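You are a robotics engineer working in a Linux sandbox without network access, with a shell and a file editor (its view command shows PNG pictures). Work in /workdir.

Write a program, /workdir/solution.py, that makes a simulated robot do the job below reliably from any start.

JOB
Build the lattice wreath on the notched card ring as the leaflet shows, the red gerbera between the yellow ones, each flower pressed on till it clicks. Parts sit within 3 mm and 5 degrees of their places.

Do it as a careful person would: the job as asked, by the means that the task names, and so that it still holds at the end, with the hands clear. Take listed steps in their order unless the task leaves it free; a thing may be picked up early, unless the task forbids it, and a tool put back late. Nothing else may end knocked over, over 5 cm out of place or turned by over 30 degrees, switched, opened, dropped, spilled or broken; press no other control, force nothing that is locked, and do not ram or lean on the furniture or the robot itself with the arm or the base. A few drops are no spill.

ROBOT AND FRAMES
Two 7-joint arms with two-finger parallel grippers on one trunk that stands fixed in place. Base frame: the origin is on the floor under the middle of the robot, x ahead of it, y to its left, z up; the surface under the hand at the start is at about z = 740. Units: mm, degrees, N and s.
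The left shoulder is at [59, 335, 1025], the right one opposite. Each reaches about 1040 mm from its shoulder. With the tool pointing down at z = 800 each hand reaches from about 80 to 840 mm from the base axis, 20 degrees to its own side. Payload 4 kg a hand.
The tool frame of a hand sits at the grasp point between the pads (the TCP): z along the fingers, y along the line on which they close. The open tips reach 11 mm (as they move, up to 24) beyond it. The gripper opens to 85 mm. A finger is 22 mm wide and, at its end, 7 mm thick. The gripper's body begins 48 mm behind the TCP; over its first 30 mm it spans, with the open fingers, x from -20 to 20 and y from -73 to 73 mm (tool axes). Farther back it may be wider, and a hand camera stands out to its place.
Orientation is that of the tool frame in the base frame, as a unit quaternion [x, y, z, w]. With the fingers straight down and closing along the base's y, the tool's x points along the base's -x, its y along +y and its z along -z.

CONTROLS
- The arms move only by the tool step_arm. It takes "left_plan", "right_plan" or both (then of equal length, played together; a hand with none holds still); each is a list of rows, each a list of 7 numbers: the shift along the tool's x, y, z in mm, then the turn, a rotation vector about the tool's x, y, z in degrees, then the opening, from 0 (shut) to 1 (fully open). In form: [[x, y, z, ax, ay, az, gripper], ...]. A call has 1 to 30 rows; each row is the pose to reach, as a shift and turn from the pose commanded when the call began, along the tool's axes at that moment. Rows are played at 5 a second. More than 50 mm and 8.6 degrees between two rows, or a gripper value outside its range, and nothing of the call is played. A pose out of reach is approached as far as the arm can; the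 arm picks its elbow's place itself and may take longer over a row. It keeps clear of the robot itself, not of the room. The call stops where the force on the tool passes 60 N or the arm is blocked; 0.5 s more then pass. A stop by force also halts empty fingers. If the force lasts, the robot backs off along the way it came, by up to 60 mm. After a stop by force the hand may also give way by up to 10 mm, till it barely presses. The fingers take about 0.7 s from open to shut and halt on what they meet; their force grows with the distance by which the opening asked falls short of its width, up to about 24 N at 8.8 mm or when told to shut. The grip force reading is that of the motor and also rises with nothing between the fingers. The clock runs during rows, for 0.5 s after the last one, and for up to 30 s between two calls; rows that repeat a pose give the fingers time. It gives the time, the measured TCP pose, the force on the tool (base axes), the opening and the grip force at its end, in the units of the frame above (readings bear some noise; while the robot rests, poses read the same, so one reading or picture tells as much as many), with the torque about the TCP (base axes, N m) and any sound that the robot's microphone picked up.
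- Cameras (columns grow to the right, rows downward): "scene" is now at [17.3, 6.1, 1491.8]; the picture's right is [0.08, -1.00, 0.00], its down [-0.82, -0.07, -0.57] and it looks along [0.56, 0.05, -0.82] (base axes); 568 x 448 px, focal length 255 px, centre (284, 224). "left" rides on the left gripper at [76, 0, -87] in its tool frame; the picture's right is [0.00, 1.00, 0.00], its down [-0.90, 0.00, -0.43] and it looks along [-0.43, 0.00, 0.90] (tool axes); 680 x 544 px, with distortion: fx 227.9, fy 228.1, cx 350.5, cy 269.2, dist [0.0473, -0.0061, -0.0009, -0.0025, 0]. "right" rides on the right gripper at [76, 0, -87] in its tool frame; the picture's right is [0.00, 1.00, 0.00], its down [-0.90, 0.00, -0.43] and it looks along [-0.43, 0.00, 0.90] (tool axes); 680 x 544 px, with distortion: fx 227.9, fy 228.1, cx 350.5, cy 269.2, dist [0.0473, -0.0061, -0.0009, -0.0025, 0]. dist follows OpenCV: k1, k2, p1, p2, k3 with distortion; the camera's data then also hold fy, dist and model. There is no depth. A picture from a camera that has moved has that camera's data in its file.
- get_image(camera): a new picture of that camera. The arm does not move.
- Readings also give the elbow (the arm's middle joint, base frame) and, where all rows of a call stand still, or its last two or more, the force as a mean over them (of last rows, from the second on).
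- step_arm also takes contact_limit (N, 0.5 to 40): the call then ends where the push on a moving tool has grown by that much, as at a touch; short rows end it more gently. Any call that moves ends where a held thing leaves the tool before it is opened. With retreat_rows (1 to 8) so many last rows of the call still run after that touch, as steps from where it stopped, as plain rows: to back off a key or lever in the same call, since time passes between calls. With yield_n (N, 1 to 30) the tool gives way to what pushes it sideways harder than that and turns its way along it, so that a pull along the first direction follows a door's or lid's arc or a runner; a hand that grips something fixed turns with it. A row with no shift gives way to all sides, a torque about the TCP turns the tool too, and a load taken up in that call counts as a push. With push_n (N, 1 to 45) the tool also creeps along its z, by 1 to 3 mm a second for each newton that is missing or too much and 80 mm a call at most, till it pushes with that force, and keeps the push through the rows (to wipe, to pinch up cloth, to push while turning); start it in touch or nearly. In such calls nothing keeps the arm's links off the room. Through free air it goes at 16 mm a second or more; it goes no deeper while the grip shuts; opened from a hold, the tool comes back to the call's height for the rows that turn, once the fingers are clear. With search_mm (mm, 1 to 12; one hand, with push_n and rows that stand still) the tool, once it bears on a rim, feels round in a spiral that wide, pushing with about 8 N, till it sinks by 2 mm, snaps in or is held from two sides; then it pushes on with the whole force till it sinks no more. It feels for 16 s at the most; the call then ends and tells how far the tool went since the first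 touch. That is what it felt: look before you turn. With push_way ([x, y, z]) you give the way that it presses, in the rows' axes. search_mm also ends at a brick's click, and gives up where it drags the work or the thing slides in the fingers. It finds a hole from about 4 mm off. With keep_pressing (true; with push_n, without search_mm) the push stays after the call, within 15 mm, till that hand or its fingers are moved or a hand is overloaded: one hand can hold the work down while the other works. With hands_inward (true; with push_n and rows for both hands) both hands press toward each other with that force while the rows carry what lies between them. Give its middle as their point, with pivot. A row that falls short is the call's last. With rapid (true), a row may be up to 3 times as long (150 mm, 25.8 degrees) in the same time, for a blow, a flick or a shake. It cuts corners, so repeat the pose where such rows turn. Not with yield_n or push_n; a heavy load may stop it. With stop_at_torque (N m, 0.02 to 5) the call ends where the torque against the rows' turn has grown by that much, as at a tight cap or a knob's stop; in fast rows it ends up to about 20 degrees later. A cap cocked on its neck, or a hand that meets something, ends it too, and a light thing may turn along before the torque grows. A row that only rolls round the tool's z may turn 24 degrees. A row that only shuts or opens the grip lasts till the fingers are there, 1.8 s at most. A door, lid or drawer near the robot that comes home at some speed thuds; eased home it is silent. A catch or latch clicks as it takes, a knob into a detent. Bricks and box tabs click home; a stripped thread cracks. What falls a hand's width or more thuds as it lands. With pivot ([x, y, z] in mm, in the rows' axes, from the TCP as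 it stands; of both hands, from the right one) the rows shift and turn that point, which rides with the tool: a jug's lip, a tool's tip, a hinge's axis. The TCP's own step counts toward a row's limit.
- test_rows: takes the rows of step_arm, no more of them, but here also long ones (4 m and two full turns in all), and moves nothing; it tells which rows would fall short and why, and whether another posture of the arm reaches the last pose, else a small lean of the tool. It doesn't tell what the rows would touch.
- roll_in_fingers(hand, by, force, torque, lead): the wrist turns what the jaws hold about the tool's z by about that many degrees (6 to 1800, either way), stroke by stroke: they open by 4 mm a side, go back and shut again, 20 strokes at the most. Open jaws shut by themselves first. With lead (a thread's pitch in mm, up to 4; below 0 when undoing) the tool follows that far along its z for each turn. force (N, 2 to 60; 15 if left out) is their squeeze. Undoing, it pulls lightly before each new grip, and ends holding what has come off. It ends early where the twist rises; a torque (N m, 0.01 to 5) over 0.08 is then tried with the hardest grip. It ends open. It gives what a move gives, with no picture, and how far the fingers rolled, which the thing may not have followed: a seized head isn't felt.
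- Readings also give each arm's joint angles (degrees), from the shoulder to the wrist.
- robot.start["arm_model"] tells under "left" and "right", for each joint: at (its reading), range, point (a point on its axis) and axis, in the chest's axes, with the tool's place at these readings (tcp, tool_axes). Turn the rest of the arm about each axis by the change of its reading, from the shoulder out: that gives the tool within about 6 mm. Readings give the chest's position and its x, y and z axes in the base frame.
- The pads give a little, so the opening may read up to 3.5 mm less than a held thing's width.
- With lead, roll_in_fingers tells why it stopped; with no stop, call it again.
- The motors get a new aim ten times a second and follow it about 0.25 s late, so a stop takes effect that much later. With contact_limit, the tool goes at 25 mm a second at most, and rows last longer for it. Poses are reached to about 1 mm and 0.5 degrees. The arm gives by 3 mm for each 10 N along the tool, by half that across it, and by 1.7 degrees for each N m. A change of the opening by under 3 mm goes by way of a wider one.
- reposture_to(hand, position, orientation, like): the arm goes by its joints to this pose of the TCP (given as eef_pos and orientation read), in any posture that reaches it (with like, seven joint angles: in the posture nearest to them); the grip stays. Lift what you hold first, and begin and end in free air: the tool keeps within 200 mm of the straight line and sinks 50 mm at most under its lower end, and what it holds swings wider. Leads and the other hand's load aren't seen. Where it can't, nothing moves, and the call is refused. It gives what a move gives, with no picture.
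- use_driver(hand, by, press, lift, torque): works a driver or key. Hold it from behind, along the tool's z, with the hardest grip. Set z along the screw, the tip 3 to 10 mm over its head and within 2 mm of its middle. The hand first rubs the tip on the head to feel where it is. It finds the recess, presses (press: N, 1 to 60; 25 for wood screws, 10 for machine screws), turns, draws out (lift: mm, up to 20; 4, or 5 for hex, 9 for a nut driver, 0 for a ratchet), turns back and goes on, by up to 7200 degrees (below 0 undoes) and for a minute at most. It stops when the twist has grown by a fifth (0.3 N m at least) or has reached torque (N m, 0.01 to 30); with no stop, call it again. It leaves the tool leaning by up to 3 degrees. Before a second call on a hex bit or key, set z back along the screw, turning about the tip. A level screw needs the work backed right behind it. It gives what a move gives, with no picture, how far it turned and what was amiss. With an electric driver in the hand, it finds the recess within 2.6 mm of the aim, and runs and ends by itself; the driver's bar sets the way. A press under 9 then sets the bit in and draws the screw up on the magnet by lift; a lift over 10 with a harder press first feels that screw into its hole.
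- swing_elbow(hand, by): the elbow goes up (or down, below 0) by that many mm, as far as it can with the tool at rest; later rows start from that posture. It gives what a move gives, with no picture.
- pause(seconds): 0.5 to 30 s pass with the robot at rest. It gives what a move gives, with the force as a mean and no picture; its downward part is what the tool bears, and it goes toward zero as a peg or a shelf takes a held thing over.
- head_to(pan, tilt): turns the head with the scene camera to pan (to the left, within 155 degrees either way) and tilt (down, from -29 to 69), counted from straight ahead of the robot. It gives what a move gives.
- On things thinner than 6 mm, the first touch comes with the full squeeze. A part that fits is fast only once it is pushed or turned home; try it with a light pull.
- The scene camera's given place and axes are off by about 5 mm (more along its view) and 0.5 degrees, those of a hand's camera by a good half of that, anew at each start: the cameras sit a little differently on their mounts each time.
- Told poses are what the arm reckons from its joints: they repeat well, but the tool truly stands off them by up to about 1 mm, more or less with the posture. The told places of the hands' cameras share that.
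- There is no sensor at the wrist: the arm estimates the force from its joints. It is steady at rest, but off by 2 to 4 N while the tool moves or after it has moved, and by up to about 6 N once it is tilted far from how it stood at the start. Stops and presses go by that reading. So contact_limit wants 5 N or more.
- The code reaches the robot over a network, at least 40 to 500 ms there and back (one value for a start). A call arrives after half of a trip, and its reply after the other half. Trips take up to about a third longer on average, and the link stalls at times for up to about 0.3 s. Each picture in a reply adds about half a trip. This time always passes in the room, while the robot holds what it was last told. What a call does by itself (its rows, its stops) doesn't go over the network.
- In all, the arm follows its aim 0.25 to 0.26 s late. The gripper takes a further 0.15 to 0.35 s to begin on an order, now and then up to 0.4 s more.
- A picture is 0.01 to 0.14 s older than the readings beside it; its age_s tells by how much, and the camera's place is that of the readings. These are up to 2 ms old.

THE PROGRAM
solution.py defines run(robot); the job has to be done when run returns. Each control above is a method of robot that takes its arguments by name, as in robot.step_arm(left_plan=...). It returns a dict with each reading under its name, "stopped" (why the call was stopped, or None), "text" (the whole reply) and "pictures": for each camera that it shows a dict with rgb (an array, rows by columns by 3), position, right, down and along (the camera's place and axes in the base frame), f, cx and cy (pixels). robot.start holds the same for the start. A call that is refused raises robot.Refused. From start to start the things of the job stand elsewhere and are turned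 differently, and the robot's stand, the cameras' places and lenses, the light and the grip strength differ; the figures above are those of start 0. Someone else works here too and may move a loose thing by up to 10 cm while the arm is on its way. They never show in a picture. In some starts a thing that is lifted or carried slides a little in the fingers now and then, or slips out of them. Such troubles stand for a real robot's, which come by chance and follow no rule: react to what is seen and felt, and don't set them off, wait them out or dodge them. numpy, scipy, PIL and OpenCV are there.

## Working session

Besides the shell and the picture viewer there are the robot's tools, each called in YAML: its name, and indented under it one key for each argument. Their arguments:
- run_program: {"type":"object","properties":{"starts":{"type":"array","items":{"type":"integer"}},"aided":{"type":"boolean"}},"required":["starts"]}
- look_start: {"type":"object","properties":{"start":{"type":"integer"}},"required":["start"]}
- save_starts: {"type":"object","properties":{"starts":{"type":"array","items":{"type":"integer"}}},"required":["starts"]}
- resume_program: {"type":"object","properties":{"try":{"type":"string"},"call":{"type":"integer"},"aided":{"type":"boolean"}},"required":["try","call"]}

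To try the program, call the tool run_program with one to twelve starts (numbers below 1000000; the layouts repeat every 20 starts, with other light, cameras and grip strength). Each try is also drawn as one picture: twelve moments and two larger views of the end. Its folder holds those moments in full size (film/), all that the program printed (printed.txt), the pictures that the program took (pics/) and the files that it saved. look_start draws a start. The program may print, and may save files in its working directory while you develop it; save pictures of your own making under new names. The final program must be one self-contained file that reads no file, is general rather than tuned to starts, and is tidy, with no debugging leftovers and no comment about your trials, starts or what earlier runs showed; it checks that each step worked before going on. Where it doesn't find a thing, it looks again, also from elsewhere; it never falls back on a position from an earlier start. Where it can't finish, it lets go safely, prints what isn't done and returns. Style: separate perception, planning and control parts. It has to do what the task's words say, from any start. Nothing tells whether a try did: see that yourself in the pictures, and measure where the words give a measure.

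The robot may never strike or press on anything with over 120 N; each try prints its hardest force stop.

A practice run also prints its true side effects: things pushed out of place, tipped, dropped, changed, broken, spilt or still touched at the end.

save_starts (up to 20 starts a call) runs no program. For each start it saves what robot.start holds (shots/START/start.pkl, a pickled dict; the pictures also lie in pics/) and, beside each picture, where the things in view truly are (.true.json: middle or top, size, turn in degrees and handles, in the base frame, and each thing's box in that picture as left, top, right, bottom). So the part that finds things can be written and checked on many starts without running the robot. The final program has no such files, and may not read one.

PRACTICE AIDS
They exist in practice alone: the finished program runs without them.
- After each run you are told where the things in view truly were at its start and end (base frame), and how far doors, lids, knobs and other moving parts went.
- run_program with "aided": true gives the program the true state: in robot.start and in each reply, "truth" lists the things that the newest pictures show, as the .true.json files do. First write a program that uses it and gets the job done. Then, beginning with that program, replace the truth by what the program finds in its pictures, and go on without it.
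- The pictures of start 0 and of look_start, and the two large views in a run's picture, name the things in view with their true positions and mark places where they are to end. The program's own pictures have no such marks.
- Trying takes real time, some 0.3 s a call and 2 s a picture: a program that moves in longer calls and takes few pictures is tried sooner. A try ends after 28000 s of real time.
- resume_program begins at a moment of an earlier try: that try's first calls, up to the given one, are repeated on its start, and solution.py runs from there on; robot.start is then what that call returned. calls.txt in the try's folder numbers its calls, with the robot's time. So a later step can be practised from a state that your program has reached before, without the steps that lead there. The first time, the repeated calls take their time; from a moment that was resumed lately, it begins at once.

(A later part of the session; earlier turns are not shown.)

```bash
cd /workdir; cat src/e_plan.py
```

```text
# ======================================================================================
# Planning: tool poses for looking, gripping and placing
# ======================================================================================

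STICK_OPENING, FERN_OPENING, PLAIT_OPENING = 18.0, 28.0, 50.0
TRAVEL_HEIGHT = 108.0               # of the TCP: what it holds then clears the flowers
MOST_LEAN = 72.0                    # of the tool from upright, with the hand over the table
OUT_OF_REACH = 1000.0
SURVEY_HEIGHT = 250.0
SURVEY_PLACES = [(470, -250), (640, -330), (560, 30), (470, 330), (470, -520), (620, 300),
                 (400, 0), (470, 560)]


def tool_pose(place, yaw, lean=np.zeros(3)):
    """The tool pointing down; at yaw zero its camera is on the robot's side."""
    return Frame(np.array(place, float), turn(lean) @ turn(UP * yaw) @ TOOL_DOWN)


def drawn_back(pose, distance):
    return pose.moved(-distance * pose.axes[:, 2])


def yaw_and_lean(pose):
    lean = swing(-UP, pose.axes[:, 2])
    return angle_of(-(turn(-lean) @ pose.axes)[:, 0]), lean


def shoulder(hand):
    return SHOULDER * [1, SIDE[hand], 1]


def stretch(hand, pose):
    """How far the wrist would be from the shoulder."""
    return float(np.linalg.norm(pose([0, 0, -WRIST_TO_TCP]) - shoulder(hand)))


def twist(hand, pose):
    """The last joint's share of the yaw, from one end of its range; 180 is the middle."""
    outward = angle_of(pose.origin - shoulder(hand))
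    return SIDE[hand] * (yaw_and_lean(pose)[0] - outward) % 360


def unwound_yaw(hand, pose):
    """The pose's yaw, counted so that turning between two never crosses the joint's stop."""
    return angle_of(pose.origin - shoulder(hand)) + SIDE[hand] * twist(hand, pose)


def strain(hand, pose):
    """A cost: near zero for an easy pose, OUT_OF_REACH and more for an impossible one."""
    reach, off_middle = stretch(hand, pose), abs(twist(hand, pose) - 180)
    return (OUT_OF_REACH * (not ARM_FOLDED < reach < ARM_SPAN or off_middle > 165)
            + 0.3 * max(0, reach - 640, 320 - reach) + 1.5 * max(0, off_middle - 130)
            + 3 * np.linalg.norm(yaw_and_lean(pose)[1]))


def hand_boxes(width, opening):
    """The room that the hand takes while its fingers close from this opening to this width.

    Each box reaches from the wrist to a z of the tool, and lies on both sides of its y:
    (least x, most x, least y, most y, z).
    """
    inner, outer, tip = width / 2, opening / 2, tip_reach(width)
    return [(-11, 11, inner, outer + 8, tip), (-11, 11, inner, outer + 14, tip - 6),
            (-15, 15, inner, outer + 28, tip - 37), (-20, 20, inner, outer + 36, tip - 47),
            (-45, 100, 0, 35, -76)]


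def hand_corners(pose, width, opening):
    return pose([(x, way * y, z) for *xs, _, y, z in hand_boxes(width, opening)
                 for x in xs for way in (-1, 1)])


def ring_tops(plait_on):
    """Points on top of the ring or its plait, and of the pegs."""
    radii = PEG_CIRCLE + np.array([-1, 0, 1]) * (PLAIT_WIDTH / 2 if plait_on else 14)
    rim = heading(np.arange(0, 360, 2.0)) * radii[:, None, None]
    return np.vstack([*(rim + UP * (RING_HEIGHT + PLAIT_HEIGHT * plait_on)), PEGS + UP * PEG_HEIGHT])


@dataclass
class Obstacles:
    """What a hand has to keep clear of."""
    leaflet: Frame                  # or None
    wreath: np.ndarray              # points on top of all that is built
    failed: list                    # tool poses at which the fingers got no hold

    def leaflet_distance(self, points):
        """How far the nearest of these points is from the leaflet and its stand."""
        if self.leaflet is None:
            return np.inf
        x, y, z = np.moveaxis(self.leaflet.inverse()(points), -1, 0)
        c, s, _ = heading(LEAFLET_LEAN)
        outside = [z * s - x * c, np.abs(y) - LEAFLET_WIDTH / 2, z - LEAFLET_HEIGHT]
        return np.max(outside, axis=0).min()

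    def crowding(self, pose, opening):
        """A cost for bringing the fingers, their knuckles or the camera near the leaflet."""
        return 10 * max(0, 11 - self.leaflet_distance(hand_corners(pose, opening, opening)))

    def overlap(self, pose, width, opening):
        """How far the hand would have to draw back to be clear of the wreath."""
        x, y, z = pose.inverse()(self.wreath).T
        margin = 1.5
        return max((reach + margin - z)[(x0 - margin < x) & (x < x1 + margin) & (y0 < np.abs(y))
                                        & (np.abs(y) < y1 + margin)].max(initial=0)
                   for x0, x1, y0, y1, reach in hand_boxes(width, opening))

    def failures_at(self, pose):
        """About how often a grasp like this one has failed."""
        def likeness(other):
            turned = np.linalg.norm(turn_vector(pose.axes.T @ other.axes))
            apart = np.hypot(level_distance(pose.origin, other.origin) / 8, wrap(turned, 180) / 20)
            return np.exp(-apart ** 2) * (1.0 if turned < 90 else 0.5)

        return sum(map(likeness, self.failed))


def within_reach(hand, pose, pivot, axis=None):
    """The pose, leant about the pivot by as little as brings it within the arm's reach."""
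    if axis is None:
        axis = unit(np.cross(UP, pose.origin - shoulder(hand)))
    leans = np.outer(sorted(np.arange(-30.0, 31), key=abs), axis)
    wrists = Rotation.from_rotvec(leans, degrees=True).apply(pose([0, 0, -WRIST_TO_TCP]) - pivot)
    reached = np.linalg.norm(wrists + pivot + UP * 30 - shoulder(hand), axis=1) < ARM_SPAN - 4
    return pose.turned_about(pivot, leans[reached.argmax()])


def look_pose(hand, eye, height, yaw):
    """The tool at this height with its camera over the point eye, or as near as it gets."""
    pose = tool_pose(at_height(eye + heading(yaw) * CAMERA_PLACE[0], height), yaw)
    while stretch(hand, pose) < ARM_FOLDED + 5:
        pose = pose.moved([5, 0, 0])
    return within_reach(hand, pose, pose.origin)


def survey_pose(hand, place):
    yaw = 90.0 * SIDE[hand]
    return look_pose(hand, at_height(place, 0) - heading(yaw) * 40, SURVEY_HEIGHT, yaw)


def rest_pose(hand):
    return tool_pose(at_height([380, 500 * SIDE[hand]], SURVEY_HEIGHT), 90.0 * SIDE[hand])


def nearer_hand(place):
    return "left" if place[1] > 0 else "right"


def calibration_poses(hand, middle):
    """Views of the ring from all round, near and far."""
    outward = angle_of(middle - shoulder(hand))
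    poses = []
    for turned, height, ahead in ((45, 150, 30), (110, 85, -25), (170, 170, 35),
                                  (230, 85, -25), (295, 130, 20)):
        yaw = outward + SIDE[hand] * turned
        poses.append(tool_pose(at_height(middle + heading(yaw) * ahead, height), yaw))
    return poses


def inspection_poses(hand, part, yaw, obstacles, other_side):
    """Two poses from which to measure a part: to its side, and over it."""
    def cost(pose):
        sight_lines = np.linspace(pose(CAMERA_PLACE), part.ends, 20)[:-1]
        return (strain(hand, pose) + obstacles.crowding(pose, FULL_OPENING) + 0.2 * pose.origin[0]
                + 200 * (obstacles.leaflet_distance(sight_lines) < 0))

    height, back = (185.0, 60) if part.family == "stick" else (97.0, 38)
    eye = part.place - heading(yaw) * back
    best, other = sorted((look_pose(hand, eye + heading(yaw + way) * (40 + height / 2), height, yaw)
                          for way in (-90, 90)), key=cost)
    return (other if other_side and cost(other) < cost(best) + 100 else best,
            look_pose(hand, eye, height, yaw))


@dataclass
class Hold:
    """A way to hold a part."""
    tips: np.ndarray                # the point between the ends of the fingers
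    yaw: float
    up: np.ndarray                  # from there toward the wrist
    width: float                    # once the fingers hold the part
    opening: float                  # on the way in
    spare: float = 0.0              # by how much higher the fingers would still hold it
    cost: float = 0.0
    makeshift: bool = False         # good only for putting the part down elsewhere


@dataclass
class Grasp:
    hold: Hold
    pose: Frame
    cost: float


def stick_holds(stick):
    """Off the middle, so that one end shows under the hand's camera, and best so that the
    fingers will come down between the sticks of the first layer."""
    costs = ({56: 0, 44: 25, 68: 30, 36: 40} if stick.kind == "long"
             else {20: 0, 32: 25, 44: 30, 54: 20})
    return [Hold(stick.frame([way * offset, 0, 0]) - UP * 5.5,
                 angle_of(-way * stick.frame.axes[:, 0]), UP, 2 * STICK_RADIUS, STICK_OPENING,
                 spare=3.0, cost=cost)
            for way in (1, -1) for offset, cost in costs.items()]


def fern_holds(fern):
    """By the collar, best with the leaf under the hand's camera. Where the fern is hemmed
    in, the fingers may stand off the middle, open less, or come down over the leaf."""
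    holds = []
    for way, shift, tighter in product(range(0, 360, 30), (0, -5, 5), (0, 6)):
        over_leaf, yaw = way % 180 != 0, fern.frame.yaw + way
        tips = fern.frame(UP * COLLAR_HEIGHT / 2) + heading(yaw) * shift
        holds.append(Hold(tips if over_leaf else tips - UP * 3, yaw, UP, 2 * COLLAR_RADIUS,
                          FERN_OPENING - tighter, spare=1.0 if over_leaf else 3.5,
                          cost={180: 0, 0: 60}.get(way, 110) + 8 * abs(shift) + 6 * tighter,
                          makeshift=over_leaf))
    return holds


def flower_holds(flower):
    """By the rim. A tipped flower is taken across its level diameter, facing the hand's
    camera; if it is tipped far, the hand leans that way too, to have more room to turn."""
    normal, radius = flower.frame.axes[:, 2], FLOWER_RADIUS[flower.kind]
    lean = np.clip(flower.frame.tilt - 50, 0, 35)
    holds = []
    for yaw, tighter in product(np.arange(0, 360, 15.0), (0, 7)):
        roll, away = abs(normal @ heading(yaw + 90)), normal @ heading(yaw)
        up = turn(-lean * heading(yaw + 90)) @ UP
        if roll < 0.45 and away < (0.6 if lean == 0 else 0.05):
            holds.append(Hold(flower.frame(UP * PETAL_HEIGHT) - up * (14 + roll * radius), yaw, up,
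                              2 * radius, 2 * radius + 16 - tighter, spare=13.0,
                              cost=150 * roll + 6 * tighter, makeshift=flower.frame.tilt > 1))
    return holds


HOLDS = {"stick": stick_holds, "fern": fern_holds, "flower": flower_holds}


def finger_clutter(view, pose, hold):
    """How much of the room for the open fingers and their knuckles isn't over bare table."""
    def share(across, depth):
        points = [[[x, y, depth] for x in range(-14, 15, 2)] for y in (*across, *-across)]
        bare, clear = view.sample(pose(points), view.bare, view.clear)
        return float((clear - bare).mean())

    tip = tip_reach(hold.width)
    return (share(np.arange(hold.width / 2 + 3, hold.opening / 2 + 11), tip - 4)
            + 0.3 * share(hold.opening / 2 + np.arange(15.0, 40, 3), tip - 45))


def grasp_for(hand, hold, view, lean=0.0, may_roll=True):
    """The tool's pose for a hold. It leans toward the robot by the given angle, and further
    if its reach needs it. The view, if any, shows what is in the way of the fingers."""
    first = tool_pose(hold.tips + hold.up * tip_reach(hold.width), hold.yaw, swing(UP, hold.up))
    first = first.turned_about(hold.tips, [0, -lean, 0])
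    poses = [within_reach(hand, first, hold.tips, first.axes[:, 1])]
    if may_roll:
        poses.append(within_reach(hand, first, hold.tips))
    costs = [strain(hand, pose) + 300 * abs(pose.axes[:, 1] @ hold.up) for pose in poses]
    pose = poses[int(np.argmin(costs))]
    pitch, roll, steepness = np.abs(pose.axes[2])
    dip = 9 * pitch + (hold.width / 2 + 7) * roll
    pose = drawn_back(pose, max(0, TABLE + 0.3 + dip - hold.tips[2]) / steepness)
    clutter = finger_clutter(view, pose, hold) if view else 0
    return Grasp(hold, pose, hold.cost + min(costs) + 200 * clutter
                 + 0.02 * abs(twist(hand, pose) - 100))


def plan_grasp(hand, part, seats, obstacles, view=None):
    """The easiest grasp for taking a stick, fern or flower to one of these seats, if any."""
    best = None
    for hold in sorted(HOLDS[part.family](part), key=lambda hold: hold.cost):
        if best and best.cost < hold.cost:
            break
        for lean in (0, 8, 16):
            grasp = grasp_for(hand, hold, view, lean)
            overlap = obstacles.overlap(grasp.pose, hold.width, hold.opening)
            grasp.pose = drawn_back(grasp.pose, min(overlap, hold.spare))
            crowding = obstacles.crowding(grasp.pose, hold.opening)
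            grasp.cost += (crowding + 5 * overlap + 300 * (overlap > hold.spare + 1.5)
                           + 150 * obstacles.failures_at(grasp.pose))
            if seats and not hold.makeshift:
                to_tool = held_frame(grasp.pose, part).inverse()
                grasp.cost += 0.5 * min(strain(hand, seat @ to_tool) for seat in seats)
            if view:
                grasp.cost += 0.05 * abs(wrap(hold.yaw - yaw_and_lean(view.tool)[0]))
            best = grasp if not best or grasp.cost < best.cost else best
            if not crowding:
                break
    return best


def plan_plait_grasp(hand, plait, ring, obstacles, view):
    """A grasp across the plait's rim, on the side of the ring that faces this arm."""
    grasps = []
    for angle, way in product(np.arange(0, 360, 7.5), (-90, 90)):
        if np.abs(wrap(angle - np.array(PEG_ANGLES))).min() < 12:
            continue
        hold = Hold(plait(heading(angle) * PEG_CIRCLE + UP * 2), plait.yaw + angle + way,
                    plait.axes[:, 2], PLAIT_WIDTH, PLAIT_OPENING)
        grasp = grasp_for(hand, hold, view, may_roll=False)
        grasp.cost += (strain(hand, ring @ plait.inverse() @ grasp.pose)
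                       + 0.3 * abs(wrap(ring.yaw + angle - 135 * SIDE[hand]))
                       + obstacles.crowding(grasp.pose, hold.opening)
                       + 10 * obstacles.overlap(grasp.pose, hold.width, hold.opening)
                       + 150 * obstacles.failures_at(grasp.pose))
        grasps.append(grasp)
    return min(grasps, key=lambda grasp: grasp.cost)


def observer_pose(hand, ring, holder):
    """Where the free hand watches the eyelets that are far from the holding hand."""
    pegs = ring(PEGS)
    far = pegs[level_distance(pegs, holder.origin) > 150].mean(axis=0) - ring.origin
    return look_pose(hand, ring.origin + unit(far) * 75, 135, angle_of(far))


def held_frame(tool, part):
    """A part's frame in the tool. The pads centre it, and a stick they also square up."""
    held = tool.inverse() @ part.frame
    if part.kind == "plait":
        return held
    if part.family == "stick":
        along = held.axes[:, 0] * np.sign(held.axes[0, 0])
        pitch = np.degrees(np.arctan2(-along[2], along[0]))
        return Frame(held.origin * [1, 0, 1], turn([0, pitch, 0]) @ turn([180, 0, 0]))
    if part.family == "flower":
        held.axes = turn(swing(-UP, held.axes[:, 2])) @ turn([180, 0, 0])
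    gripped = held(UP * (PETAL_HEIGHT if part.family == "flower" else COLLAR_HEIGHT / 2))
    return held.moved([0, -gripped[1], 0])


def spun(frame, angles):
    return [frame @ Frame.level([0, 0, 0], angle) for angle in angles]


def easiest_seat(hand, seats, held, tool_now):
    """The index of the seat at which the arm has it easiest with the held part."""
    poses = [seat @ held.inverse() for seat in seats]
    return int(np.argmin([strain(hand, pose) + 0.05 * abs(twist(hand, pose) - twist(hand, tool_now))
                          for pose in poses]))


def leaf_straddle(hand, seat, tool_now):
    """The tool astride the plait, where a fern's leaf should lie on it."""
    place = seat([46, 0, tip_reach(FULL_OPENING) - 1])
    return min((tool_pose(place, seat.yaw + way) for way in (0, 180)),
               key=lambda pose: strain(hand, pose) + 0.05 * abs(twist(hand, pose) - twist(hand, tool_now)))


def setting_down_pose(hand, held, hold, spot, obstacles):
    """The tool's pose that stands the held part on this spot, as upright as the hand gets it."""
    def posed(yaw):
        tool = tool_pose(spot, yaw)
        righting = swing((tool @ held.frame).axes[:, 2], UP)
        tool = tool.moved(0, righting * min(1, MOST_LEAN / (np.linalg.norm(righting) + 1e-9)))
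        outline = Part(held.kind, tool @ held.frame).outline
        middle = (outline.min(axis=0) + outline.max(axis=0)) / 2
        corners = hand_corners(tool, hold.width, hold.opening)[:, 2]
        lowest = min(outline[:, 2].min(), corners.min(), corners[-4:].min() - 10)
        return tool.moved(spot - [middle[0], middle[1], lowest - 1])

    def cost(pose):
        backward = pose.axes[:, 2] @ unit(shoulder(hand) - pose.origin)
        # A fern is easiest to take again if it lies across the table.
        askew = abs((pose @ held.frame).axes[0, 0]) if held.kind == "fern" else 0
        return (strain(hand, pose) + strain(hand, pose.moved(UP * 80)) + 200 * backward + 30 * askew
                + obstacles.crowding(pose, hold.opening)
                + 20 * obstacles.overlap(pose, hold.width, hold.opening))

    return min(map(posed, np.arange(0, 360, 15.0)), key=cost)


def free_place(view, hand, near, ring, room=72.0):
    """A bare spot on the table that this hand reaches with ease, or None."""
    grid = view.footprint(0, 0.25)
    bare = ndimage.median_filter(view.sample(grid.points, view.bare), 2) > 0.5
    good = ndimage.distance_transform_edt(np.pad(bare, 1))[1:-1, 1:-1] > room * grid.scale
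    good &= level_distance(grid.points, ring.origin) > RING_OUTER
    good &= np.abs(level_distance(grid.points, shoulder(hand)) - 480) < 170
    spots = grid.points[good]
    return spots[level_distance(spots, near).argmin()] if len(spots) else None
```

```bash
cd /workdir; cat src/f_control.py src/dev.py
```

```text
# ======================================================================================
# Control: one arm with its gripper and camera
# ======================================================================================

class Setback(Exception):
    """A step didn't work; it is worth another look and another try."""


class Dropped(Setback):
    def __init__(self, place):
        super().__init__("it slipped out of the fingers")
        self.place = place


class NoHold(Setback):
    """The fingers met something on their way down, or closed on the wrong thing."""

    def __init__(self, reason, pose):
        super().__init__(reason)
        self.pose = pose


class RingLost(Setback):
    """The ring isn't where it was."""


class Unfinished(Exception):
    """The job can't go on."""


class Arm:
    READING_NOISE = np.diag([0.45] * 3 + [0.25] * 3) ** 2
    TOUCH_FORCE = 7.0

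    def __init__(self, robot, hand):
        self.robot, self.hand, self.reply = robot, hand, robot.start
        self.mount, self.height_error = np.zeros(6), 0.0
        self.opening = FULL_OPENING
        self.held = None            # the part in the fingers, its frame in the tool's axes
        self.grasp = None
        self.heard = ""
        self._restart_aim()

    @property
    def measured(self):
        place = np.array(self.reply[f"{self.hand}_eef_pos"]) - UP * self.height_error
        return Frame(place, Rotation.from_quat(self.reply[f"{self.hand}_orientation"]).as_matrix())

    @property
    def width(self):
        return float(np.clip(self.reply[f"{self.hand}_gripper_width"], 0, FULL_OPENING))

    @property
    def yaw(self):
        return yaw_and_lean(self.aim)[0]

    @property
    def twist_excess(self):
        """By how much the last joint is turned farther than the tool's pose suggests."""
        return 180 - self.reply[f"{self.hand}_joint angles"][6] - twist(self.hand, self.aim)

    @property
    def clicked(self):
        return "snap" in self.heard or "click" in self.heard

    def _restart_aim(self):
        self.aim, self._doubt = self.measured, self.READING_NOISE.copy()

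    def _advance_aim(self, pose, settled):
        """Rows count from the commanded pose, which isn't told: a filter keeps track of it."""
        carry = np.eye(6)
        carry[:3, 3:] = np.cross(np.eye(3), np.radians(pose.origin - self.aim.origin)).T
        self._doubt = carry @ self._doubt @ carry.T + 0.01 * self.READING_NOISE
        self.aim = pose
        if not settled:
            return
        error = np.r_[self.measured.origin - pose.origin,
                      turn_vector(self.measured.axes @ pose.axes.T)]
        if np.abs(error).max() < 2.5:
            gain = self._doubt @ np.linalg.inv(self._doubt + self.READING_NOISE)
            self.aim = pose.moved(*np.split(gain @ error, 2))
            self._doubt = self._doubt - gain @ self._doubt
        else:
            self._restart_aim()

    def _play(self, poses, free=True, **options):
        """Plays poses as rows. Gives why the arm stopped early, or None."""
        while poses:
            turns = [np.linalg.norm(turn_vector(self.aim.axes.T @ p.axes)) for p in poses[:30]]
            count = next((k for k, angle in enumerate(turns) if angle > 165), len(turns))
            batch, poses = poses[:count], poses[count:]
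            steps = [self.aim.inverse() @ pose for pose in batch]
            rows = [[*map(float, step.origin), *map(float, turn_vector(step.axes)),
                     self.opening / FULL_OPENING] for step in steps]
            self.reply = self.robot.step_arm(**{f"{self.hand}_plan": rows}, **options)
            self.heard += str(self.reply.get("heard") or "")
            if self.reply["stopped"] or "out of reach" in self.reply["text"]:
                self._restart_aim()
                return self.reply["stopped"] or "out of reach"
            self._advance_aim(batch[-1], free and not poses)
        return None

    def _path(self, waypoints, step):
        def numbers(pose):
            return np.r_[pose.origin, unwound_yaw(self.hand, pose), yaw_and_lean(pose)[1]]

        poses, a = [], numbers(self.aim)
        a[3] += 360 * SIDE[self.hand] * round(self.twist_excess / 360)
        for b in map(numbers, waypoints):
            if abs(b[3] - a[3]) > 350:
                b[3] = a[3] + wrap(b[3] - a[3])
            count = max(1, np.linalg.norm(b[:3] - a[:3]) / step,
                        (abs(b[3] - a[3]) + np.linalg.norm(b[4:] - a[4:])) / 7.8)
            poses += [tool_pose(v[:3], v[3], v[4:])
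                      for v in np.linspace(a, b, int(np.ceil(count)) + 1)[1:]]
            a = b
        return poses

    def move(self, *waypoints, step=45.0):
        """Straight moves through free air."""
        poses = self._path(waypoints, step)
        stopped = self._play(poses + poses[-1:])
        if stopped == "out of reach":
            self.raise_elbow()
            poses = self._path(waypoints[-2:], step)
            stopped = self._play(poses + poses[-1:])
        self.check_hold()
        if stopped:
            raise Setback(stopped)

    def raise_elbow(self):
        """With the elbow at its highest, the wrist has its whole range."""
        self.reply = self.robot.swing_elbow(hand=self.hand, by=150)
        self._doubt = self._doubt + self.READING_NOISE
        self._advance_aim(self.aim, True)

    def raised(self, pose, height):
        lifted = pose.moved(UP * max(0, TABLE + height - pose.origin[2]))
        return within_reach(self.hand, lifted, lifted.origin)

    def travel(self, pose, opening=None, height=TRAVEL_HEIGHT):
        """Up, across and down to a pose; an empty hand takes this opening on the way."""
        if opening is not None:
            self.opening = opening
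        over = [self.raised(p, height) for p in (self.aim, pose) if p.origin[2] < TABLE + height - 3]
        self.move(*over, pose, step=35.0 if self.held else 45.0)
        if not self.held and abs(wrap(self.twist_excess)) > 25:
            self.raise_elbow()

    def feel(self, pose, force=TOUCH_FORCE):
        """Goes slowly to a pose, or till it meets something. Gives how far short it ended."""
        self._play(self._path([pose], 4.5), free=False, contact_limit=force)
        self.check_hold()
        return float(self.measured.origin[2] - pose.origin[2])

    def set_fingers(self, opening):
        self.opening = opening
        self._play([self.aim], free=False)

    def look(self):
        picture = self.robot.get_image(camera=self.hand)["pictures"][self.hand]
        return View(picture, self.mount, self.height_error, self.width)

    def touch_table(self, place):
        """Feels for the table with shut fingers, and counts heights from there."""
        contact = tool_pose(at_height(place, tip_reach(0)), self.yaw)
        self.travel(contact.moved(UP * 25), opening=0.0)
        self.feel(contact.moved(-UP * 25))
        if not self.reply["stopped"]:
            raise Setback("the table isn't where it should be")
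        error = self.measured.origin[2] - contact.origin[2]
        self.height_error += error
        self.aim = self.aim.moved(-UP * error)

    def grip(self, part, grasp):
        """Comes down on a part, grips it and checks that it is between the fingers."""
        self.opening, self.heard = grasp.hold.opening, ""
        self.move(self.raised(grasp.pose, grasp.pose.origin[2] - TABLE + 70),
                  grasp.pose.moved(UP * 32), step=35.0)
        if self.feel(grasp.pose) > max(3.5, grasp.hold.spare):
            raise NoHold("something is in the way of the fingers", grasp.pose)
        self.set_fingers(0.0)
        if abs(self.width - grasp.hold.width) > 3.5:
            reason = f"the fingers closed to {self.width:.0f} mm, not {grasp.hold.width:.0f}"
            self.set_fingers(grasp.hold.opening)
            raise NoHold(reason, grasp.pose)
        self.held, self.grasp = Part(part.kind, held_frame(self.measured, part)), grasp

    def nudge_between(self, pose, width):
        """Comes down open and narrows the fingers to this width, to centre a thing."""
        self.travel(pose.moved(UP * 25), FULL_OPENING)
        self.feel(pose)
        self.set_fingers(width)
        self.set_fingers(width + 14)
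        self.move(self.aim.moved(UP * 35), step=18.0)

    def lift(self):
        self.move(self.aim.moved(UP * 25), step=12.0)

    def carrying_to(self, frame):
        """The tool's pose that has the held part at this frame."""
        return frame @ self.held.frame.inverse()

    def check_hold(self):
        if self.held and self.width < 0.5 * self.grasp.hold.width and not self.clicked:
            self.held, self.opening = None, self.grasp.hold.opening
            raise Dropped(self.aim.origin)

    def put_down(self, pose):
        self.travel(pose.moved(UP * 30))
        self.feel(pose.moved(UP * 0.5))
        self.release()

    def release(self):
        """Opens the fingers and takes them straight up."""
        self.held = None
        self.set_fingers(self.grasp.hold.opening)
        self.move(self.aim.moved(UP * 35), step=18.0)




# ---------------- development only ----------------
import pickle as _pk, traceback as _tb, sys as _sys
np.set_printoptions(suppress=True, precision=2, linewidth=200)
_run = run
_LOG = []
class _Spy:
    def __init__(s, r): s.r = r; s.start = r.start; s.Refused = r.Refused; s.n = 0; s.truth = r.start.get('truth'); s.t = 0
    def __getattr__(s, k):
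        def f(**kw):
            r = getattr(s.r, k)(**kw); s.n += 1; s.truth = r.get('truth'); s.t = r.get('clock', s.t)
            if r.get('stopped') or r.get('heard'): print(f'  #{s.n}', k, r.get('stopped'), r.get('heard'), [(r.get(h + '_eef_pos'), r.get(h + '_gripper_width')) for h in SIDE if h + '_plan' in kw])
            if k == 'swing_elbow': print(f'  #{s.n} swing', kw, r[kw['hand'] + '_joint angles'], round(twist(kw['hand'], _J.arms[kw['hand']].aim)))
            odd = {a: b for a, b in r.items() if a not in s.start and 'stopped' not in a and 'allow' not in a and 'mean' not in a and a not in ('taken', 'heard')}
            if odd: print(f'  #{s.n} ODD', odd)
            return r
        return f
def _true(kind, p):
    T = [t for t in (_S.truth or []) if kind in t['name']]
    if not T: return ''
    t = min(T, key=lambda t: np.linalg.norm(np.array(t['centre']) - p))
    return f"true-est {np.array(t['centre']) - p} yaw {t['yaw']} tilt {t['tilt']}"
def _mid(k, f): return f({'stick': [0, 0, 0], 'fern': [46.5, 0, 4.5], 'plait': [0, 0, 7], 'short': [0, 0, 0], 'long': [0, 0, 0]}.get(k, [0, 0, 11]))
def _hook(c, name, after=None, before=None):
    o = getattr(c, name)
    def f(*a, **k):
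        if before: before(*a)
        r = o(*a, **k)
        if after: after(r, *a)
        return r
    setattr(c, name, f)
def _look(v, arm):
    st = [f.name for f in _tb.extract_stack() if f.name not in ('f', '_look', 'run', 'build', 'attempt')][-3:]
    fr = lambda f: (f.origin, f.axes)
    _LOG.append(dict(n=_S.n, hand=arm.hand, told=v.told.origin + UP * arm.height_error, aim=fr(arm.aim), meas=fr(arm.measured), mount=arm.mount, he=arm.height_error, w=arm.width, where=st, truth=_S.truth,
                     ring=_J.ring and fr(_J.ring), filled=len(_J.filled), held=arm.held and (arm.held.kind, fr(arm.held.frame)), guess=getattr(_J, '_g', None)))
def _insp0(j, arm, g, *a): j._g = (g.kind, (g.frame.origin, g.frame.axes), g.length)
def _insp(r, j, arm, g, *a):
    p = r[0]; print(f'  #{_S.n} seen {arm.hand} {p.kind} {p.place} yaw {p.frame.yaw:.1f} tilt {p.frame.tilt:.1f} L {p.length:.1f}', _true(p.kind, _mid(p.kind, p.frame)))
def _held(tag, arm):
    if arm.held:
        f = arm.measured @ arm.held.frame; k = arm.held.kind
        print(f'  #{_S.n} {tag} {k} in hand {arm.held.frame.origin} w {arm.width} off aim {arm.measured.origin - arm.aim.origin} yaw {f.yaw:.1f} tilt {f.tilt:.1f} tw {twist(arm.hand, arm.aim):.0f} q7 {arm.reply[arm.hand + "_joint angles"][6]}', _true(k, _mid(k, f)))
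def _init(r, j, robot):
    global _J; _J = j
_hook(Arm, 'look', _look); _hook(Job, 'inspect', _insp, _insp0); _hook(Job, '__init__', _init)
_hook(Arm, 'lift', lambda r, arm, *a: _held('picked', arm)); _hook(Arm, 'feel', before=lambda arm, *a: _held('lower', arm)); _hook(Arm, 'release', before=lambda arm, *a: _held('release', arm))
_hook(Job, 'set_up', lambda r, j, h: print(f'  #{_S.n} mount', h, j.arms[h].mount, 'he %.2f' % j.arms[h].height_error))
_hook(Job, 'attempt', lambda r, j, what, *a: j.ring and print(f'#{_S.n} t={_S.t} done {what}; ring {j.ring.origin[:2]} {j.ring.yaw:.2f}', _true('ring', j.ring(UP * 26))))
_hook(Job, 'inspect_plait', lambda r, j, g: print(f'  #{_S.n} plait', r[1].origin, 'yaw %.1f tilt %.1f' % (r[1].yaw, r[1].tilt), _true('plait', r[1](UP * 7)), 'off seat %.1f' % np.linalg.norm(r[1](PEGS) - j.ring(PEGS + UP * 20), axis=1).max()))
_fp = fit_plait
def fit_plait(s, p, pv, st):
    r = _fp(s, p, pv, st)
    if st[0] == 0.1: print(f'  #{_S.n} align n {len(s)} off {level_distance(r[0](PEGS), PEGS)} tilt {r[0].tilt:.2f} miss {r[1].max():.2f}')
    return r
_att = Job.attempt
def _attempt(j, what, *a):
    try: _att(j, what, *a)
    except Unfinished as e:
        if 'fern' not in what and 'flower' not in what: raise
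        print('Trouble: GAVE UP', what)
Job.attempt = _attempt
_DROP = globals().get('_DROP', {}); _rng = np.random.default_rng()
_travel = Arm.travel
def _dtravel(arm, pose, *a, **k):
    if arm.held and level_distance(arm.aim.origin, pose.origin) > 60 and _rng.random() < _DROP.get(arm.held.family, 0):
        h = k.get('height', TRAVEL_HEIGHT)
        P = arm._path([arm.raised(p, h) for p in (arm.aim, pose)] + [pose], 35.0)[:20]; n = _rng.integers(1, len(P))
        P = P[:n + 2]; st = [arm.aim.inverse() @ p for p in P]
        arm.reply = _S.step_arm(**{arm.hand + '_plan': [[*map(float, s.origin), *map(float, turn_vector(s.axes)), 0.0 if i < n else min(1, (arm.grasp.hold.width + 14) / 85)] for i, s in enumerate(st)]})
        print(f'  #{_S.n} FORCED DROP of {arm.held.kind} at {P[-1].origin}')
        arm._restart_aim(); arm._play([arm.aim], free=False); arm.held = None
        raise Dropped(arm.aim.origin)
    return _travel(arm, pose, *a, **k)
Arm.travel = _dtravel
_pop = Job.push_onto_peg
def _tpop(j, arm, seat, *a):
    if arm.held.kind == 'fern' and _rng.random() < globals().get('_TURN', 0):
        e = _rng.uniform(-20, 20); print(f'  #{_S.n} FORCED TURN {e:.0f}'); seat = seat @ Frame.level([0, 0, 0], e)
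    return _pop(j, arm, seat, *a)
Job.push_onto_peg = _tpop
_hook(Arm, 'grip', before=lambda arm, p, g: print(f'  #{_S.n} grasp cost {g.cost:.0f} hold {g.hold.cost:.0f} tips {g.pose([0, 0, tip_reach(g.hold.width)])} lean {yaw_and_lean(g.pose)[1]} yaw {g.hold.yaw:.0f}', 'MAKESHIFT' * bool(g.hold.makeshift)))
_hook(Arm, 'put_down', before=lambda arm, p: print(f'  #{_S.n} PUT DOWN {arm.held.kind} at {p.origin} lean {yaw_and_lean(p)[1]}'))
_hook(Arm, 'nudge_between', before=lambda arm, *a: print(f'  #{_S.n} NUDGE'))
_fl = fit_leaf
def fit_leaf(v, f, free):
    r = _fl(v, f, free)
    if _tb.extract_stack()[-2].name == 'straighten_fern': print(f'  #{_S.n} leaf off {wrap(r[0].yaw - f.yaw):.1f} match {r[1]:.2f} seat yaw {f.yaw:.1f}', _true('fern', _mid('fern', f)))
    return r
def run(robot):
    global _S
    _S = _Spy(robot)
    try: _run(_S)
    except Exception: print(_tb.format_exc())
    _pk.dump(_LOG, open('log.pkl', 'wb'))
    print(' ' * 3000)
```

```bash
cd /workdir; cat src/g_job.py
```

```text
# ======================================================================================
# The job
# ======================================================================================

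TRIES = 12
MISREADINGS = (ValueError, IndexError, cv2.error)       # what an odd picture may raise
FINDERS = {"stick": find_sticks, "fern": find_ferns, "flower": find_flowers}
MEASURERS = {"stick": measure_stick, "fern": measure_fern, "flower": measure_flower}


class Job:
    def __init__(self, robot):
        self.robot = robot
        self.arms = {hand: Arm(robot, hand) for hand in SIDE}
        self.ring = self.leaflet = None
        self.filled = []            # the slots that have their stick
        self.plait_on = False
        self.ferns, self.flowers = [], []       # the pegs that have theirs
        self.loose = []             # parts that were seen lying about
        self.tried = []             # those that the present step has gone for
        self.astray = None          # about where a part was lost sight of
        self.failed = []            # tool poses at which the present step got no hold

    # ----- the steps, in the leaflet's order -------------------------------------------

    def build(self):
        self.attempt("the first look", self.look_round)
        for hand in SIDE:
            self.attempt(f"the set-up of the {hand} hand", self.set_up, hand)
        for slot in SLOTS:
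            self.attempt(f"a {slot.kind} stick", self.lay_stick, slot)
        self.attempt("the plait", self.lay_plait)
        for _ in FERN_TURNS:
            self.attempt("a fern", self.add_fern)
        for peg, colour in FLOWER_COLOURS.items():
            self.attempt(f"a {colour} flower", self.add_flower, peg)
        for peg in FERN_TURNS:
            self.attempt("the last look at a fern", self.straighten_fern, peg)

    def attempt(self, what, step, *arguments):
        self.tried, self.failed, self.astray = [], [], None
        ring_lost = False
        for _ in range(TRIES):
            try:
                if ring_lost:
                    self.find_ring_again()
                    ring_lost = False
                return step(*arguments)
            except (Setback, self.robot.Refused, *MISREADINGS) as trouble:
                print(f"Trouble with {what}: {trouble}")
                ring_lost = ring_lost or isinstance(trouble, RingLost)
                if isinstance(trouble, Dropped):
                    self.astray = trouble.place
                if isinstance(trouble, NoHold):
                    self.failed.append(trouble.pose)
                self.empty_hands()
        raise Unfinished(f"{what} failed {TRIES} times")

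    @property
    def built(self):
        """The sticks, ferns and flowers that are in their places."""
        return ([Part(slot.kind, self.ring @ slot.frame, STICK_LENGTH[slot.kind])
                 for slot in self.filled]
                + [Part("fern", self.ring @ fern_seat(peg)) for peg in self.ferns]
                + [Part(FLOWER_COLOURS[peg], self.ring @ flower_seat(peg)) for peg in self.flowers])

    @property
    def obstacles(self):
        wreath = [self.ring(ring_tops(self.plait_on))] + [part.outline for part in self.built]
        return Obstacles(self.leaflet, np.vstack(wreath), self.failed)

    def missing(self):
        counts = {"sticks": len(SLOTS) - len(self.filled), "plait": 1 - self.plait_on,
                  "ferns": len(FERN_TURNS) - len(self.ferns),
                  "flowers": len(FLOWER_COLOURS) - len(self.flowers)}
        return ", ".join(f"{name}: {count}" for name, count in counts.items() if count)

    # ----- hands -----------------------------------------------------------------------

    def rest(self, hand):
        arm, pose = self.arms[hand], rest_pose(hand)
        if np.linalg.norm(arm.aim.origin - pose.origin) > 20:
            arm.travel(pose)

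    def use(self, hand):
        """This hand's arm, with the other one out of the way."""
        for other in SIDE:
            if other != hand:
                self.rest(other)
        return self.arms[hand]

    def empty_hands(self):
        """Puts what a hand still holds back where it was taken from."""
        for arm in self.arms.values():
            if arm.held:
                try:
                    arm.put_down(arm.grasp.pose)
                except (Setback, self.robot.Refused) as trouble:
                    print(f"Trouble putting it back: {trouble}")
                    self.astray = arm.aim.origin

    def withdraw(self):
        self.empty_hands()
        for hand in SIDE:
            try:
                self.rest(hand)
            except (Setback, self.robot.Refused) as trouble:
                print(f"Trouble taking the {hand} hand away: {trouble}")

    # ----- finding things --------------------------------------------------------------

    def overviews(self, near):
        """Views from high over the table, beginning at the given place."""
        places = [p for p in SURVEY_PLACES if level_distance(p, near[:2]) > 60]
        places.sort(key=lambda place: level_distance(place, near[:2]))
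        for place in [near] + places:
            arm = self.use(nearer_hand(place))
            arm.travel(survey_pose(arm.hand, place), FULL_OPENING)
            view = arm.look()
            if self.ring:
                for finder in FINDERS.values():
                    self.remember(part for part in finder(view) if not self.is_built_in(part, view))
            yield view

    def head_views(self):
        for hand in SIDE:
            self.rest(hand)
        for pan in (10, -20):
            self.robot.head_to(pan=pan, tilt=55)
            yield View(self.robot.get_image(camera="scene")["pictures"]["scene"])

    @staticmethod
    def search(spotter, views):
        """Goes from view to view till the spotter finds its thing."""
        found = next(filter(None, map(spotter, views)), None)
        if not found:
            raise Setback("it is nowhere to be seen")
        return found

    def remember(self, parts):
        """Notes the parts, but keeps an earlier sighting that told more."""
        def certainty(part):
            return (not part.doubtful) + (part.kind != "stick")

        for part in parts:
            twins = [other for other in self.loose if part.is_at(other)]
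            if all(certainty(part) >= certainty(other) for other in twins):
                self.loose = [other for other in self.loose if other not in twins] + [part]

    def is_built_in(self, part, view):
        """Whether a part that seems to lie on the table is one of the wreath's."""
        def as_seen(built):
            shown = built.frame(UP * (PETAL_HEIGHT if built.family == "flower" else 0))
            lowered = seen_at(view, shown, shown[2] - built.place[2] + part.place[2] - TABLE)
            return Part(built.kind, built.frame.moved(lowered - shown), built.length)

        return any(part.is_at(as_seen(built)) for built in self.built)

    def candidates(self, kind):
        """The loose parts of a kind; looks for them if none is known or one went astray."""
        def known(*kinds):
            return [part for part in self.loose if part.kind in kinds
                    and sum(map(part.is_at, self.tried)) < (2 if part.doubtful else 6)]

        def sure(parts):
            return [part for part in parts if not part.doubtful]

        if self.astray is None and sure(known(kind)):
            return sure(known(kind))
        usual = {"stick": 0, "fern": 2, "flower": 3}[family_of(kind)]
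        near = np.array(SURVEY_PLACES[usual] if self.astray is None else self.astray[:2])
        before, astray, self.astray = list(self.loose), self.astray is not None, None
        for _ in self.overviews(near):
            parts = known(kind, family_of(kind))
            strays = [part for part in parts if astray and not any(map(part.is_at, before))
                      and level_distance(part.middle[:2], near) < 110]
            if strays or sure(parts):
                return sure(strays) or strays or sure(parts)
        if not parts:
            self.tried = []
            raise Setback("none is to be seen")
        return parts

    def choose(self, kind, seats):
        """The arm and the part for which the job is easiest; one on the wreath goes first."""
        def cost(choice):
            hand, part = choice
            from_ring = level_distance(part.place, self.ring.origin)
            return (plan_grasp(hand, part, seats, obstacles).cost + 40 * (part.kind != kind)
                    + 0.1 * level_distance(part.place, shoulder(hand))
                    + 0.3 * from_ring - 400 * (from_ring < RING_OUTER + 15)
                    + 25 * sum(map(part.is_at, self.tried)))

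        parts, obstacles = self.candidates(kind), self.obstacles
        hand, part = min(product(SIDE, parts), key=cost)
        return self.use(hand), part

    def inspect(self, arm, guess, seats):
        """Measures a part from close by. Gives it and the two views."""
        yaw = plan_grasp(arm.hand, guess, seats, self.obstacles).hold.yaw
        side, over = inspection_poses(arm.hand, guess, yaw, self.obstacles,
                                      other_side=sum(map(guess.is_at, self.tried)) % 2)
        self.loose = [part for part in self.loose if not part.is_at(guess)]
        self.tried.append(guess)
        self.astray = guess.place
        arm.travel(side, FULL_OPENING if guess.family == "stick" else 60.0)
        aside = arm.look()
        arm.move(over)
        above = arm.look()
        part = MEASURERS[guess.family](above, aside, guess)
        if not part or self.is_built_in(part, above):
            raise Setback("it isn't where it was seen")
        return part, above, aside

    def grip(self, arm, part, seats, view):
        arm.grip(part, plan_grasp(arm.hand, part, seats, self.obstacles, view))

    def watch_ring(self, arm):
        """Takes a picture, and the ring's place from it."""
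        view = arm.look()
        if not self.update_ring(view):
            raise RingLost("the ring isn't where it was")
        return view

    def update_ring(self, view):
        fit = locate_ring(view, self.ring, self.filled)
        if fit:
            self.ring = Frame.level(at_height(fit[0](UP * 15), 0), fit[0].yaw)
        return bool(fit)

    def find_ring_again(self):
        if not any(map(self.update_ring, self.overviews(self.ring.origin))):
            raise RingLost("the ring is nowhere to be seen")
        self.loose = []

    def on_ring(self, seats):
        return [self.ring @ seat for seat in seats]

    # ----- step 1: the ring ------------------------------------------------------------

    def look_round(self):
        """Finds the leaflet, which stands tall enough to be in the hands' way."""
        self.leaflet = next(filter(None, map(spot_leaflet, self.head_views())), None)

    def set_up(self, hand):
        """Finds the ring, feels the table in it, and learns how the hand's camera sits."""
        wide_views = chain(self.head_views(), self.overviews(SURVEY_PLACES[2]))
        guess, self.ring = self.ring or self.search(spot_ring, wide_views), None
        arm = self.use(hand)
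        arm.travel(calibration_poses(hand, guess.origin)[0], FULL_OPENING)
        fit = sight_ring(arm.look(), guess)
        if not fit:
            raise Setback("the ring doesn't show from close by")
        arm.touch_table(fit[0].origin)
        views = []
        for pose in calibration_poses(hand, fit[0].origin):
            arm.travel(pose, FULL_OPENING, height=85)
            views.append(arm.look())
        result = calibrate_mount(views, guess)
        if not result:
            raise Setback("the views of the ring don't agree")
        arm.mount, self.ring = result[0], turn_to_pegs(views, result[1])

    # ----- steps 2 and 3: the lattice --------------------------------------------------

    def fetch_stick(self, kind, seats):
        """Picks up a stick of this kind, first taking off any fern that lies on it."""
        kinds_left = {slot.kind for slot in SLOTS if slot not in self.filled}
        for _ in range(TRIES):
            arm, guess = self.choose(kind, seats)
            stick, above, aside = self.inspect(arm, guess, seats)
            fell_on_ring = segment_distance(self.ring.origin, *stick.ends) < RING_OUTER
            if fell_on_ring or (stick.kind == "stick" and kinds_left == {kind}):
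                stick.kind = kind
            covered = covered_points(above, stick)
            ferns = [fern for view in (above, aside) if len(covered) > 2
                     for fern in find_ferns(view) if segment_distance(covered, *fern.ends).min() < 22]
            if stick.kind == kind and not ferns:
                self.grip(arm, stick, seats, above)
                arm.lift()
                return arm
            self.remember([stick])
            if ferns:
                self.set_aside(ferns[0])
            self.astray = None
        raise Setback("none lies free")

    def measure_held_stick(self, arm, seat):
        """Holds the stick back over its seat, so that its end shows against the table."""
        half = STICK_LENGTH[arm.held.kind] / 2
        waiting = arm.carrying_to((self.ring @ seat).moved(UP * 62))
        eye, end = waiting(CAMERA_PLACE), (waiting @ arm.held.frame)([half, 0, 0])
        behind = eye + (end - eye) * (eye[2] - TABLE - LAYER_HEIGHT[0]) / (eye[2] - end[2])
        along = (self.ring @ seat).axes[:, 0]
        arm.travel(waiting.moved(along * (1.5 * NOTCH_PITCH - (behind - self.ring.origin) @ along)),
                   height=90)
        view = self.watch_ring(arm)
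        reach = held_stick_end(view, Part(arm.held.kind, view.tool @ arm.held.frame))
        if reach is None:
            raise Setback("its end doesn't show")
        arm.held.frame = arm.held.frame @ Frame.level([reach - half, 0, 0], 0)

    def lay_stick(self, slot):
        seats = spun(slot.frame, (0, 180))
        arm = self.fetch_stick(slot.kind, self.on_ring(seats))
        seat = seats[easiest_seat(arm.hand, self.on_ring(seats), arm.held.frame, arm.aim)]
        for _ in range(3):
            self.measure_held_stick(arm, seat)
            seated = arm.carrying_to(self.ring @ seat)
            arm.move(seated.moved(UP * 58), seated.moved(UP * 22), step=30.0)
            if arm.feel(seated.moved(UP * 1.2)) < 4:
                break
        else:
            raise Setback("it doesn't go into its notches")
        self.astray = self.ring.origin
        arm.release()
        sides = [(self.ring @ seat)([15, way * 115, 0]) for way in (-1, 1)]
        eye = min(sides, key=lambda p: level_distance(p, self.ring.origin)
                  + 0.1 * level_distance(p, shoulder(arm.hand)))
        arm.travel(look_pose(arm.hand, eye, 110, arm.yaw), 0.0, height=90)
        if not stick_is_seated(self.watch_ring(arm), self.ring, slot):
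            raise Setback("it doesn't lie in its notches")
        self.filled.append(slot)

    # ----- step 4: the plait -----------------------------------------------------------

    def inspect_plait(self, guess):
        """Measures the plait from two places. Gives the arm, the frame and the last view."""
        # The two pegs that stand apart, between which the plait is best held, are on the left.
        arm = self.use(nearer_hand(guess.origin + [0, 250, 0]))
        views = []
        for shift in (65, -65):
            arm.travel(survey_pose(arm.hand, guess.origin + [shift, 0, 0]), FULL_OPENING)
            views.append(arm.look())
        plait = measure_plait(views, spot_plait(views[-1]) or guess)
        if not plait:
            raise Setback("its eyelets don't show")
        return arm, plait, views[-1]

    def eyelet_sightings(self, arm, plait, reach):
        """The eyelets in a new picture, in the axes of the ring as that picture shows it."""
        view = self.watch_ring(arm)
        to_ring = self.ring.inverse()
        return [(local, to_ring(view.camera.origin), to_ring(point))
                for local, point in find_eyelets(view, plait, reach)], view

    def lower_plait(self, arm):
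        """Lines the held plait up over the pegs, as both hands see it, and lays it down."""
        observer = next(other for other in self.arms.values() if other is not arm)

        def tool_at(height):
            return arm.carrying_to(self.ring.moved(UP * height))

        observer.travel(observer_pose(observer.hand, self.ring, tool_at(0)), FULL_OPENING)
        self.watch_ring(observer)
        arm.travel(tool_at(PEG_HEIGHT + 16), height=100)
        for _ in range(6):
            far, _ = self.eyelet_sightings(observer, arm.aim @ arm.held.frame, 12)
            near, view = self.eyelet_sightings(arm, arm.aim @ arm.held.frame, 12)
            if len(far) < 2:
                raise Setback("its eyelets don't show over the ring")
            tool = self.ring.inverse() @ view.tool
            plait, _ = fit_plait(far + near, tool @ arm.held.frame, tool([0, 0, 18]),
                                 [0.1, 0.1, 0.5, 0.3, 0.3, 0.05])
            arm.held.frame = tool.inverse() @ plait
            if level_distance(plait(PEGS), PEGS).max() < 1.2 and plait.tilt < 1.0:
                break
            arm.move(tool_at(PEG_HEIGHT + 12), tool_at(PEG_HEIGHT + 7), step=5.0)
        if arm.feel(tool_at(RING_HEIGHT + 1.5)) > 4:
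            raise Setback("it doesn't go onto the pegs")
        arm.release()

    def lay_plait(self):
        near = SURVEY_PLACES[3] if self.astray is None else self.astray
        guess = self.search(spot_plait, self.overviews(near))
        for _ in range(3):
            self.astray = guess.origin
            arm, plait, view = self.inspect_plait(guess)
            if level_distance(plait.origin, self.ring.origin) < 20:
                self.update_ring(view)
            if np.linalg.norm(plait(PEGS) - self.ring(PEGS + UP * RING_HEIGHT), axis=1).max() < 6:
                self.plait_on = True
                return
            arm.grip(Part("plait", plait),
                     plan_plait_grasp(arm.hand, plait, self.ring, self.obstacles, view))
            arm.lift()
            self.lower_plait(arm)
            guess = self.ring
        raise Setback("it doesn't lie on the ring")

    # ----- steps 5 and 6: ferns and flowers --------------------------------------------

    def fetch_for_peg(self, kind, seats):
        """Picks up a fern or flower. Gives the arm and the index of the seat for it.

        One that lies awkwardly is first stood on a bare spot of the table.
        """
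        seats = self.on_ring(seats)
        for _ in range(4):
            arm, guess = self.choose(kind, seats)
            part, above, _ = self.inspect(arm, guess, seats)
            grasp = plan_grasp(arm.hand, part, seats, self.obstacles, above)
            on_lattice = level_distance(part.place, self.ring.origin) < RING_INNER
            if grasp.hold.makeshift or on_lattice or part.frame.tilt > 15:
                self.set_aside(part)
                continue
            arm.grip(part, grasp)
            self.locate_held(arm, arm.look(), height_known=True)
            arm.lift()
            return arm, easiest_seat(arm.hand, seats, arm.held.frame, arm.aim)
        raise Setback("none lies so that it can be taken")

    @staticmethod
    def locate_held(arm, view, height_known):
        centred = Frame(arm.held.place * [1, 0, 1], arm.held.frame.axes)
        frame = measure_held(view, Part(arm.held.kind, view.tool @ centred), height_known)
        if not frame:
            raise Setback("it doesn't show between the fingers")
        arm.held.frame = view.tool.inverse() @ frame

    def push_onto_peg(self, arm, seat, depth, force):
        """Lowers the held fern or flower over its peg, to this depth under its seat."""
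        def tool_at(lift, aside=0.0):
            pose = arm.carrying_to(self.ring @ seat.moved(UP * lift))
            return pose.moved(pose.axes[:, 0] * aside)

        to_top = PEG_HEIGHT - seat.origin[2]
        arm.travel(tool_at(to_top + 18))
        height_felt = False
        for aside in (0.0, 0.0, 2.5, -2.5):
            self.locate_held(arm, self.watch_ring(arm), height_felt)
            arm.move(tool_at(to_top + 13, aside), tool_at(to_top + 7, aside), step=7.0)
            short = arm.feel(tool_at(-depth, aside), force) - depth
            if arm.clicked or short < 4:
                return
            if abs(short - to_top) < 7:     # it stands on the peg, which tells how low it hangs
                arm.held.frame = arm.held.frame @ Frame.level(UP * (to_top - short), 0)
                height_felt = True
            arm.move(arm.aim.moved(UP * (to_top + 15 - min(short, to_top))), step=8.0)
        raise Setback("it doesn't go onto its peg")

    def set_aside(self, guess):
        """Moves a fern or flower to a bare spot on the table."""
        hand = min(SIDE, key=lambda hand: plan_grasp(hand, guess, [], self.obstacles).cost)
        spots = (free_place(view, hand, guess.place, self.ring)
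                 for view in self.overviews(guess.place))
        spot = next((spot for spot in spots if spot is not None), None)
        if spot is None:
            raise Setback("there is no room to put it down")
        arm = self.use(hand)
        part, above, _ = self.inspect(arm, guess, [])
        self.grip(arm, part, [], above)
        arm.lift()
        pose = setting_down_pose(hand, arm.held, arm.grasp.hold, spot, self.obstacles)
        placed = Part(part.kind, pose @ arm.held.frame)
        arm.put_down(pose)
        if placed.frame.tilt < 1:
            self.remember([placed])
        self.astray = None if placed.frame.tilt < 1 else spot

    def add_fern(self):
        pegs = [peg for peg in FERN_TURNS if peg not in self.ferns]
        arm, choice = self.fetch_for_peg("fern", map(fern_seat, pegs))
        self.push_onto_peg(arm, fern_seat(pegs[choice]), -1.0, Arm.TOUCH_FORCE)
        self.astray = arm.aim.origin
        arm.release()
        self.straighten_fern(pegs[choice], arm.hand)
        self.ferns.append(pegs[choice])

    def straighten_fern(self, peg, hand=None):
        """Checks that the leaf points its way. If not, the fingers nudge it onto the plait."""
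        arm = self.use(hand or nearer_hand(self.ring(PEGS[peg])))
        for _ in range(3):
            over = (self.ring @ fern_seat(peg))([45, 0, 0]) - heading(arm.yaw) * 15
            arm.travel(look_pose(arm.hand, over, 110, arm.yaw), FULL_OPENING)
            view = self.watch_ring(arm)
            seat = self.ring @ fern_seat(peg)
            frame, match = fit_leaf([view], seat, False)
            if match < 0.4:
                break
            if abs(wrap(frame.yaw - seat.yaw)) < 2.5:
                return
            arm.nudge_between(leaf_straddle(arm.hand, seat, arm.aim), LEAF_WIDTH)
        raise Setback("it doesn't lie as it should")

    def add_flower(self, peg):
        seats = spun(flower_seat(peg), range(-60, 61, 15))
        arm, choice = self.fetch_for_peg(FLOWER_COLOURS[peg], seats)
        self.push_onto_peg(arm, seats[choice], 6.0, 12.0)
        if not arm.clicked:
            arm.feel(arm.aim.moved(-UP * 8), 15.0)
        if not arm.clicked:
            raise Setback("it didn't click")
        self.flowers.append(peg)
        arm.release()


def run(robot):
    job = Job(robot)
    try:
        job.build()
        print("The wreath is built.")
    except Exception as reason:
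        print(f"Stopped: {reason}. Not in place are {job.missing()}.")
    finally:
        job.withdraw()
```

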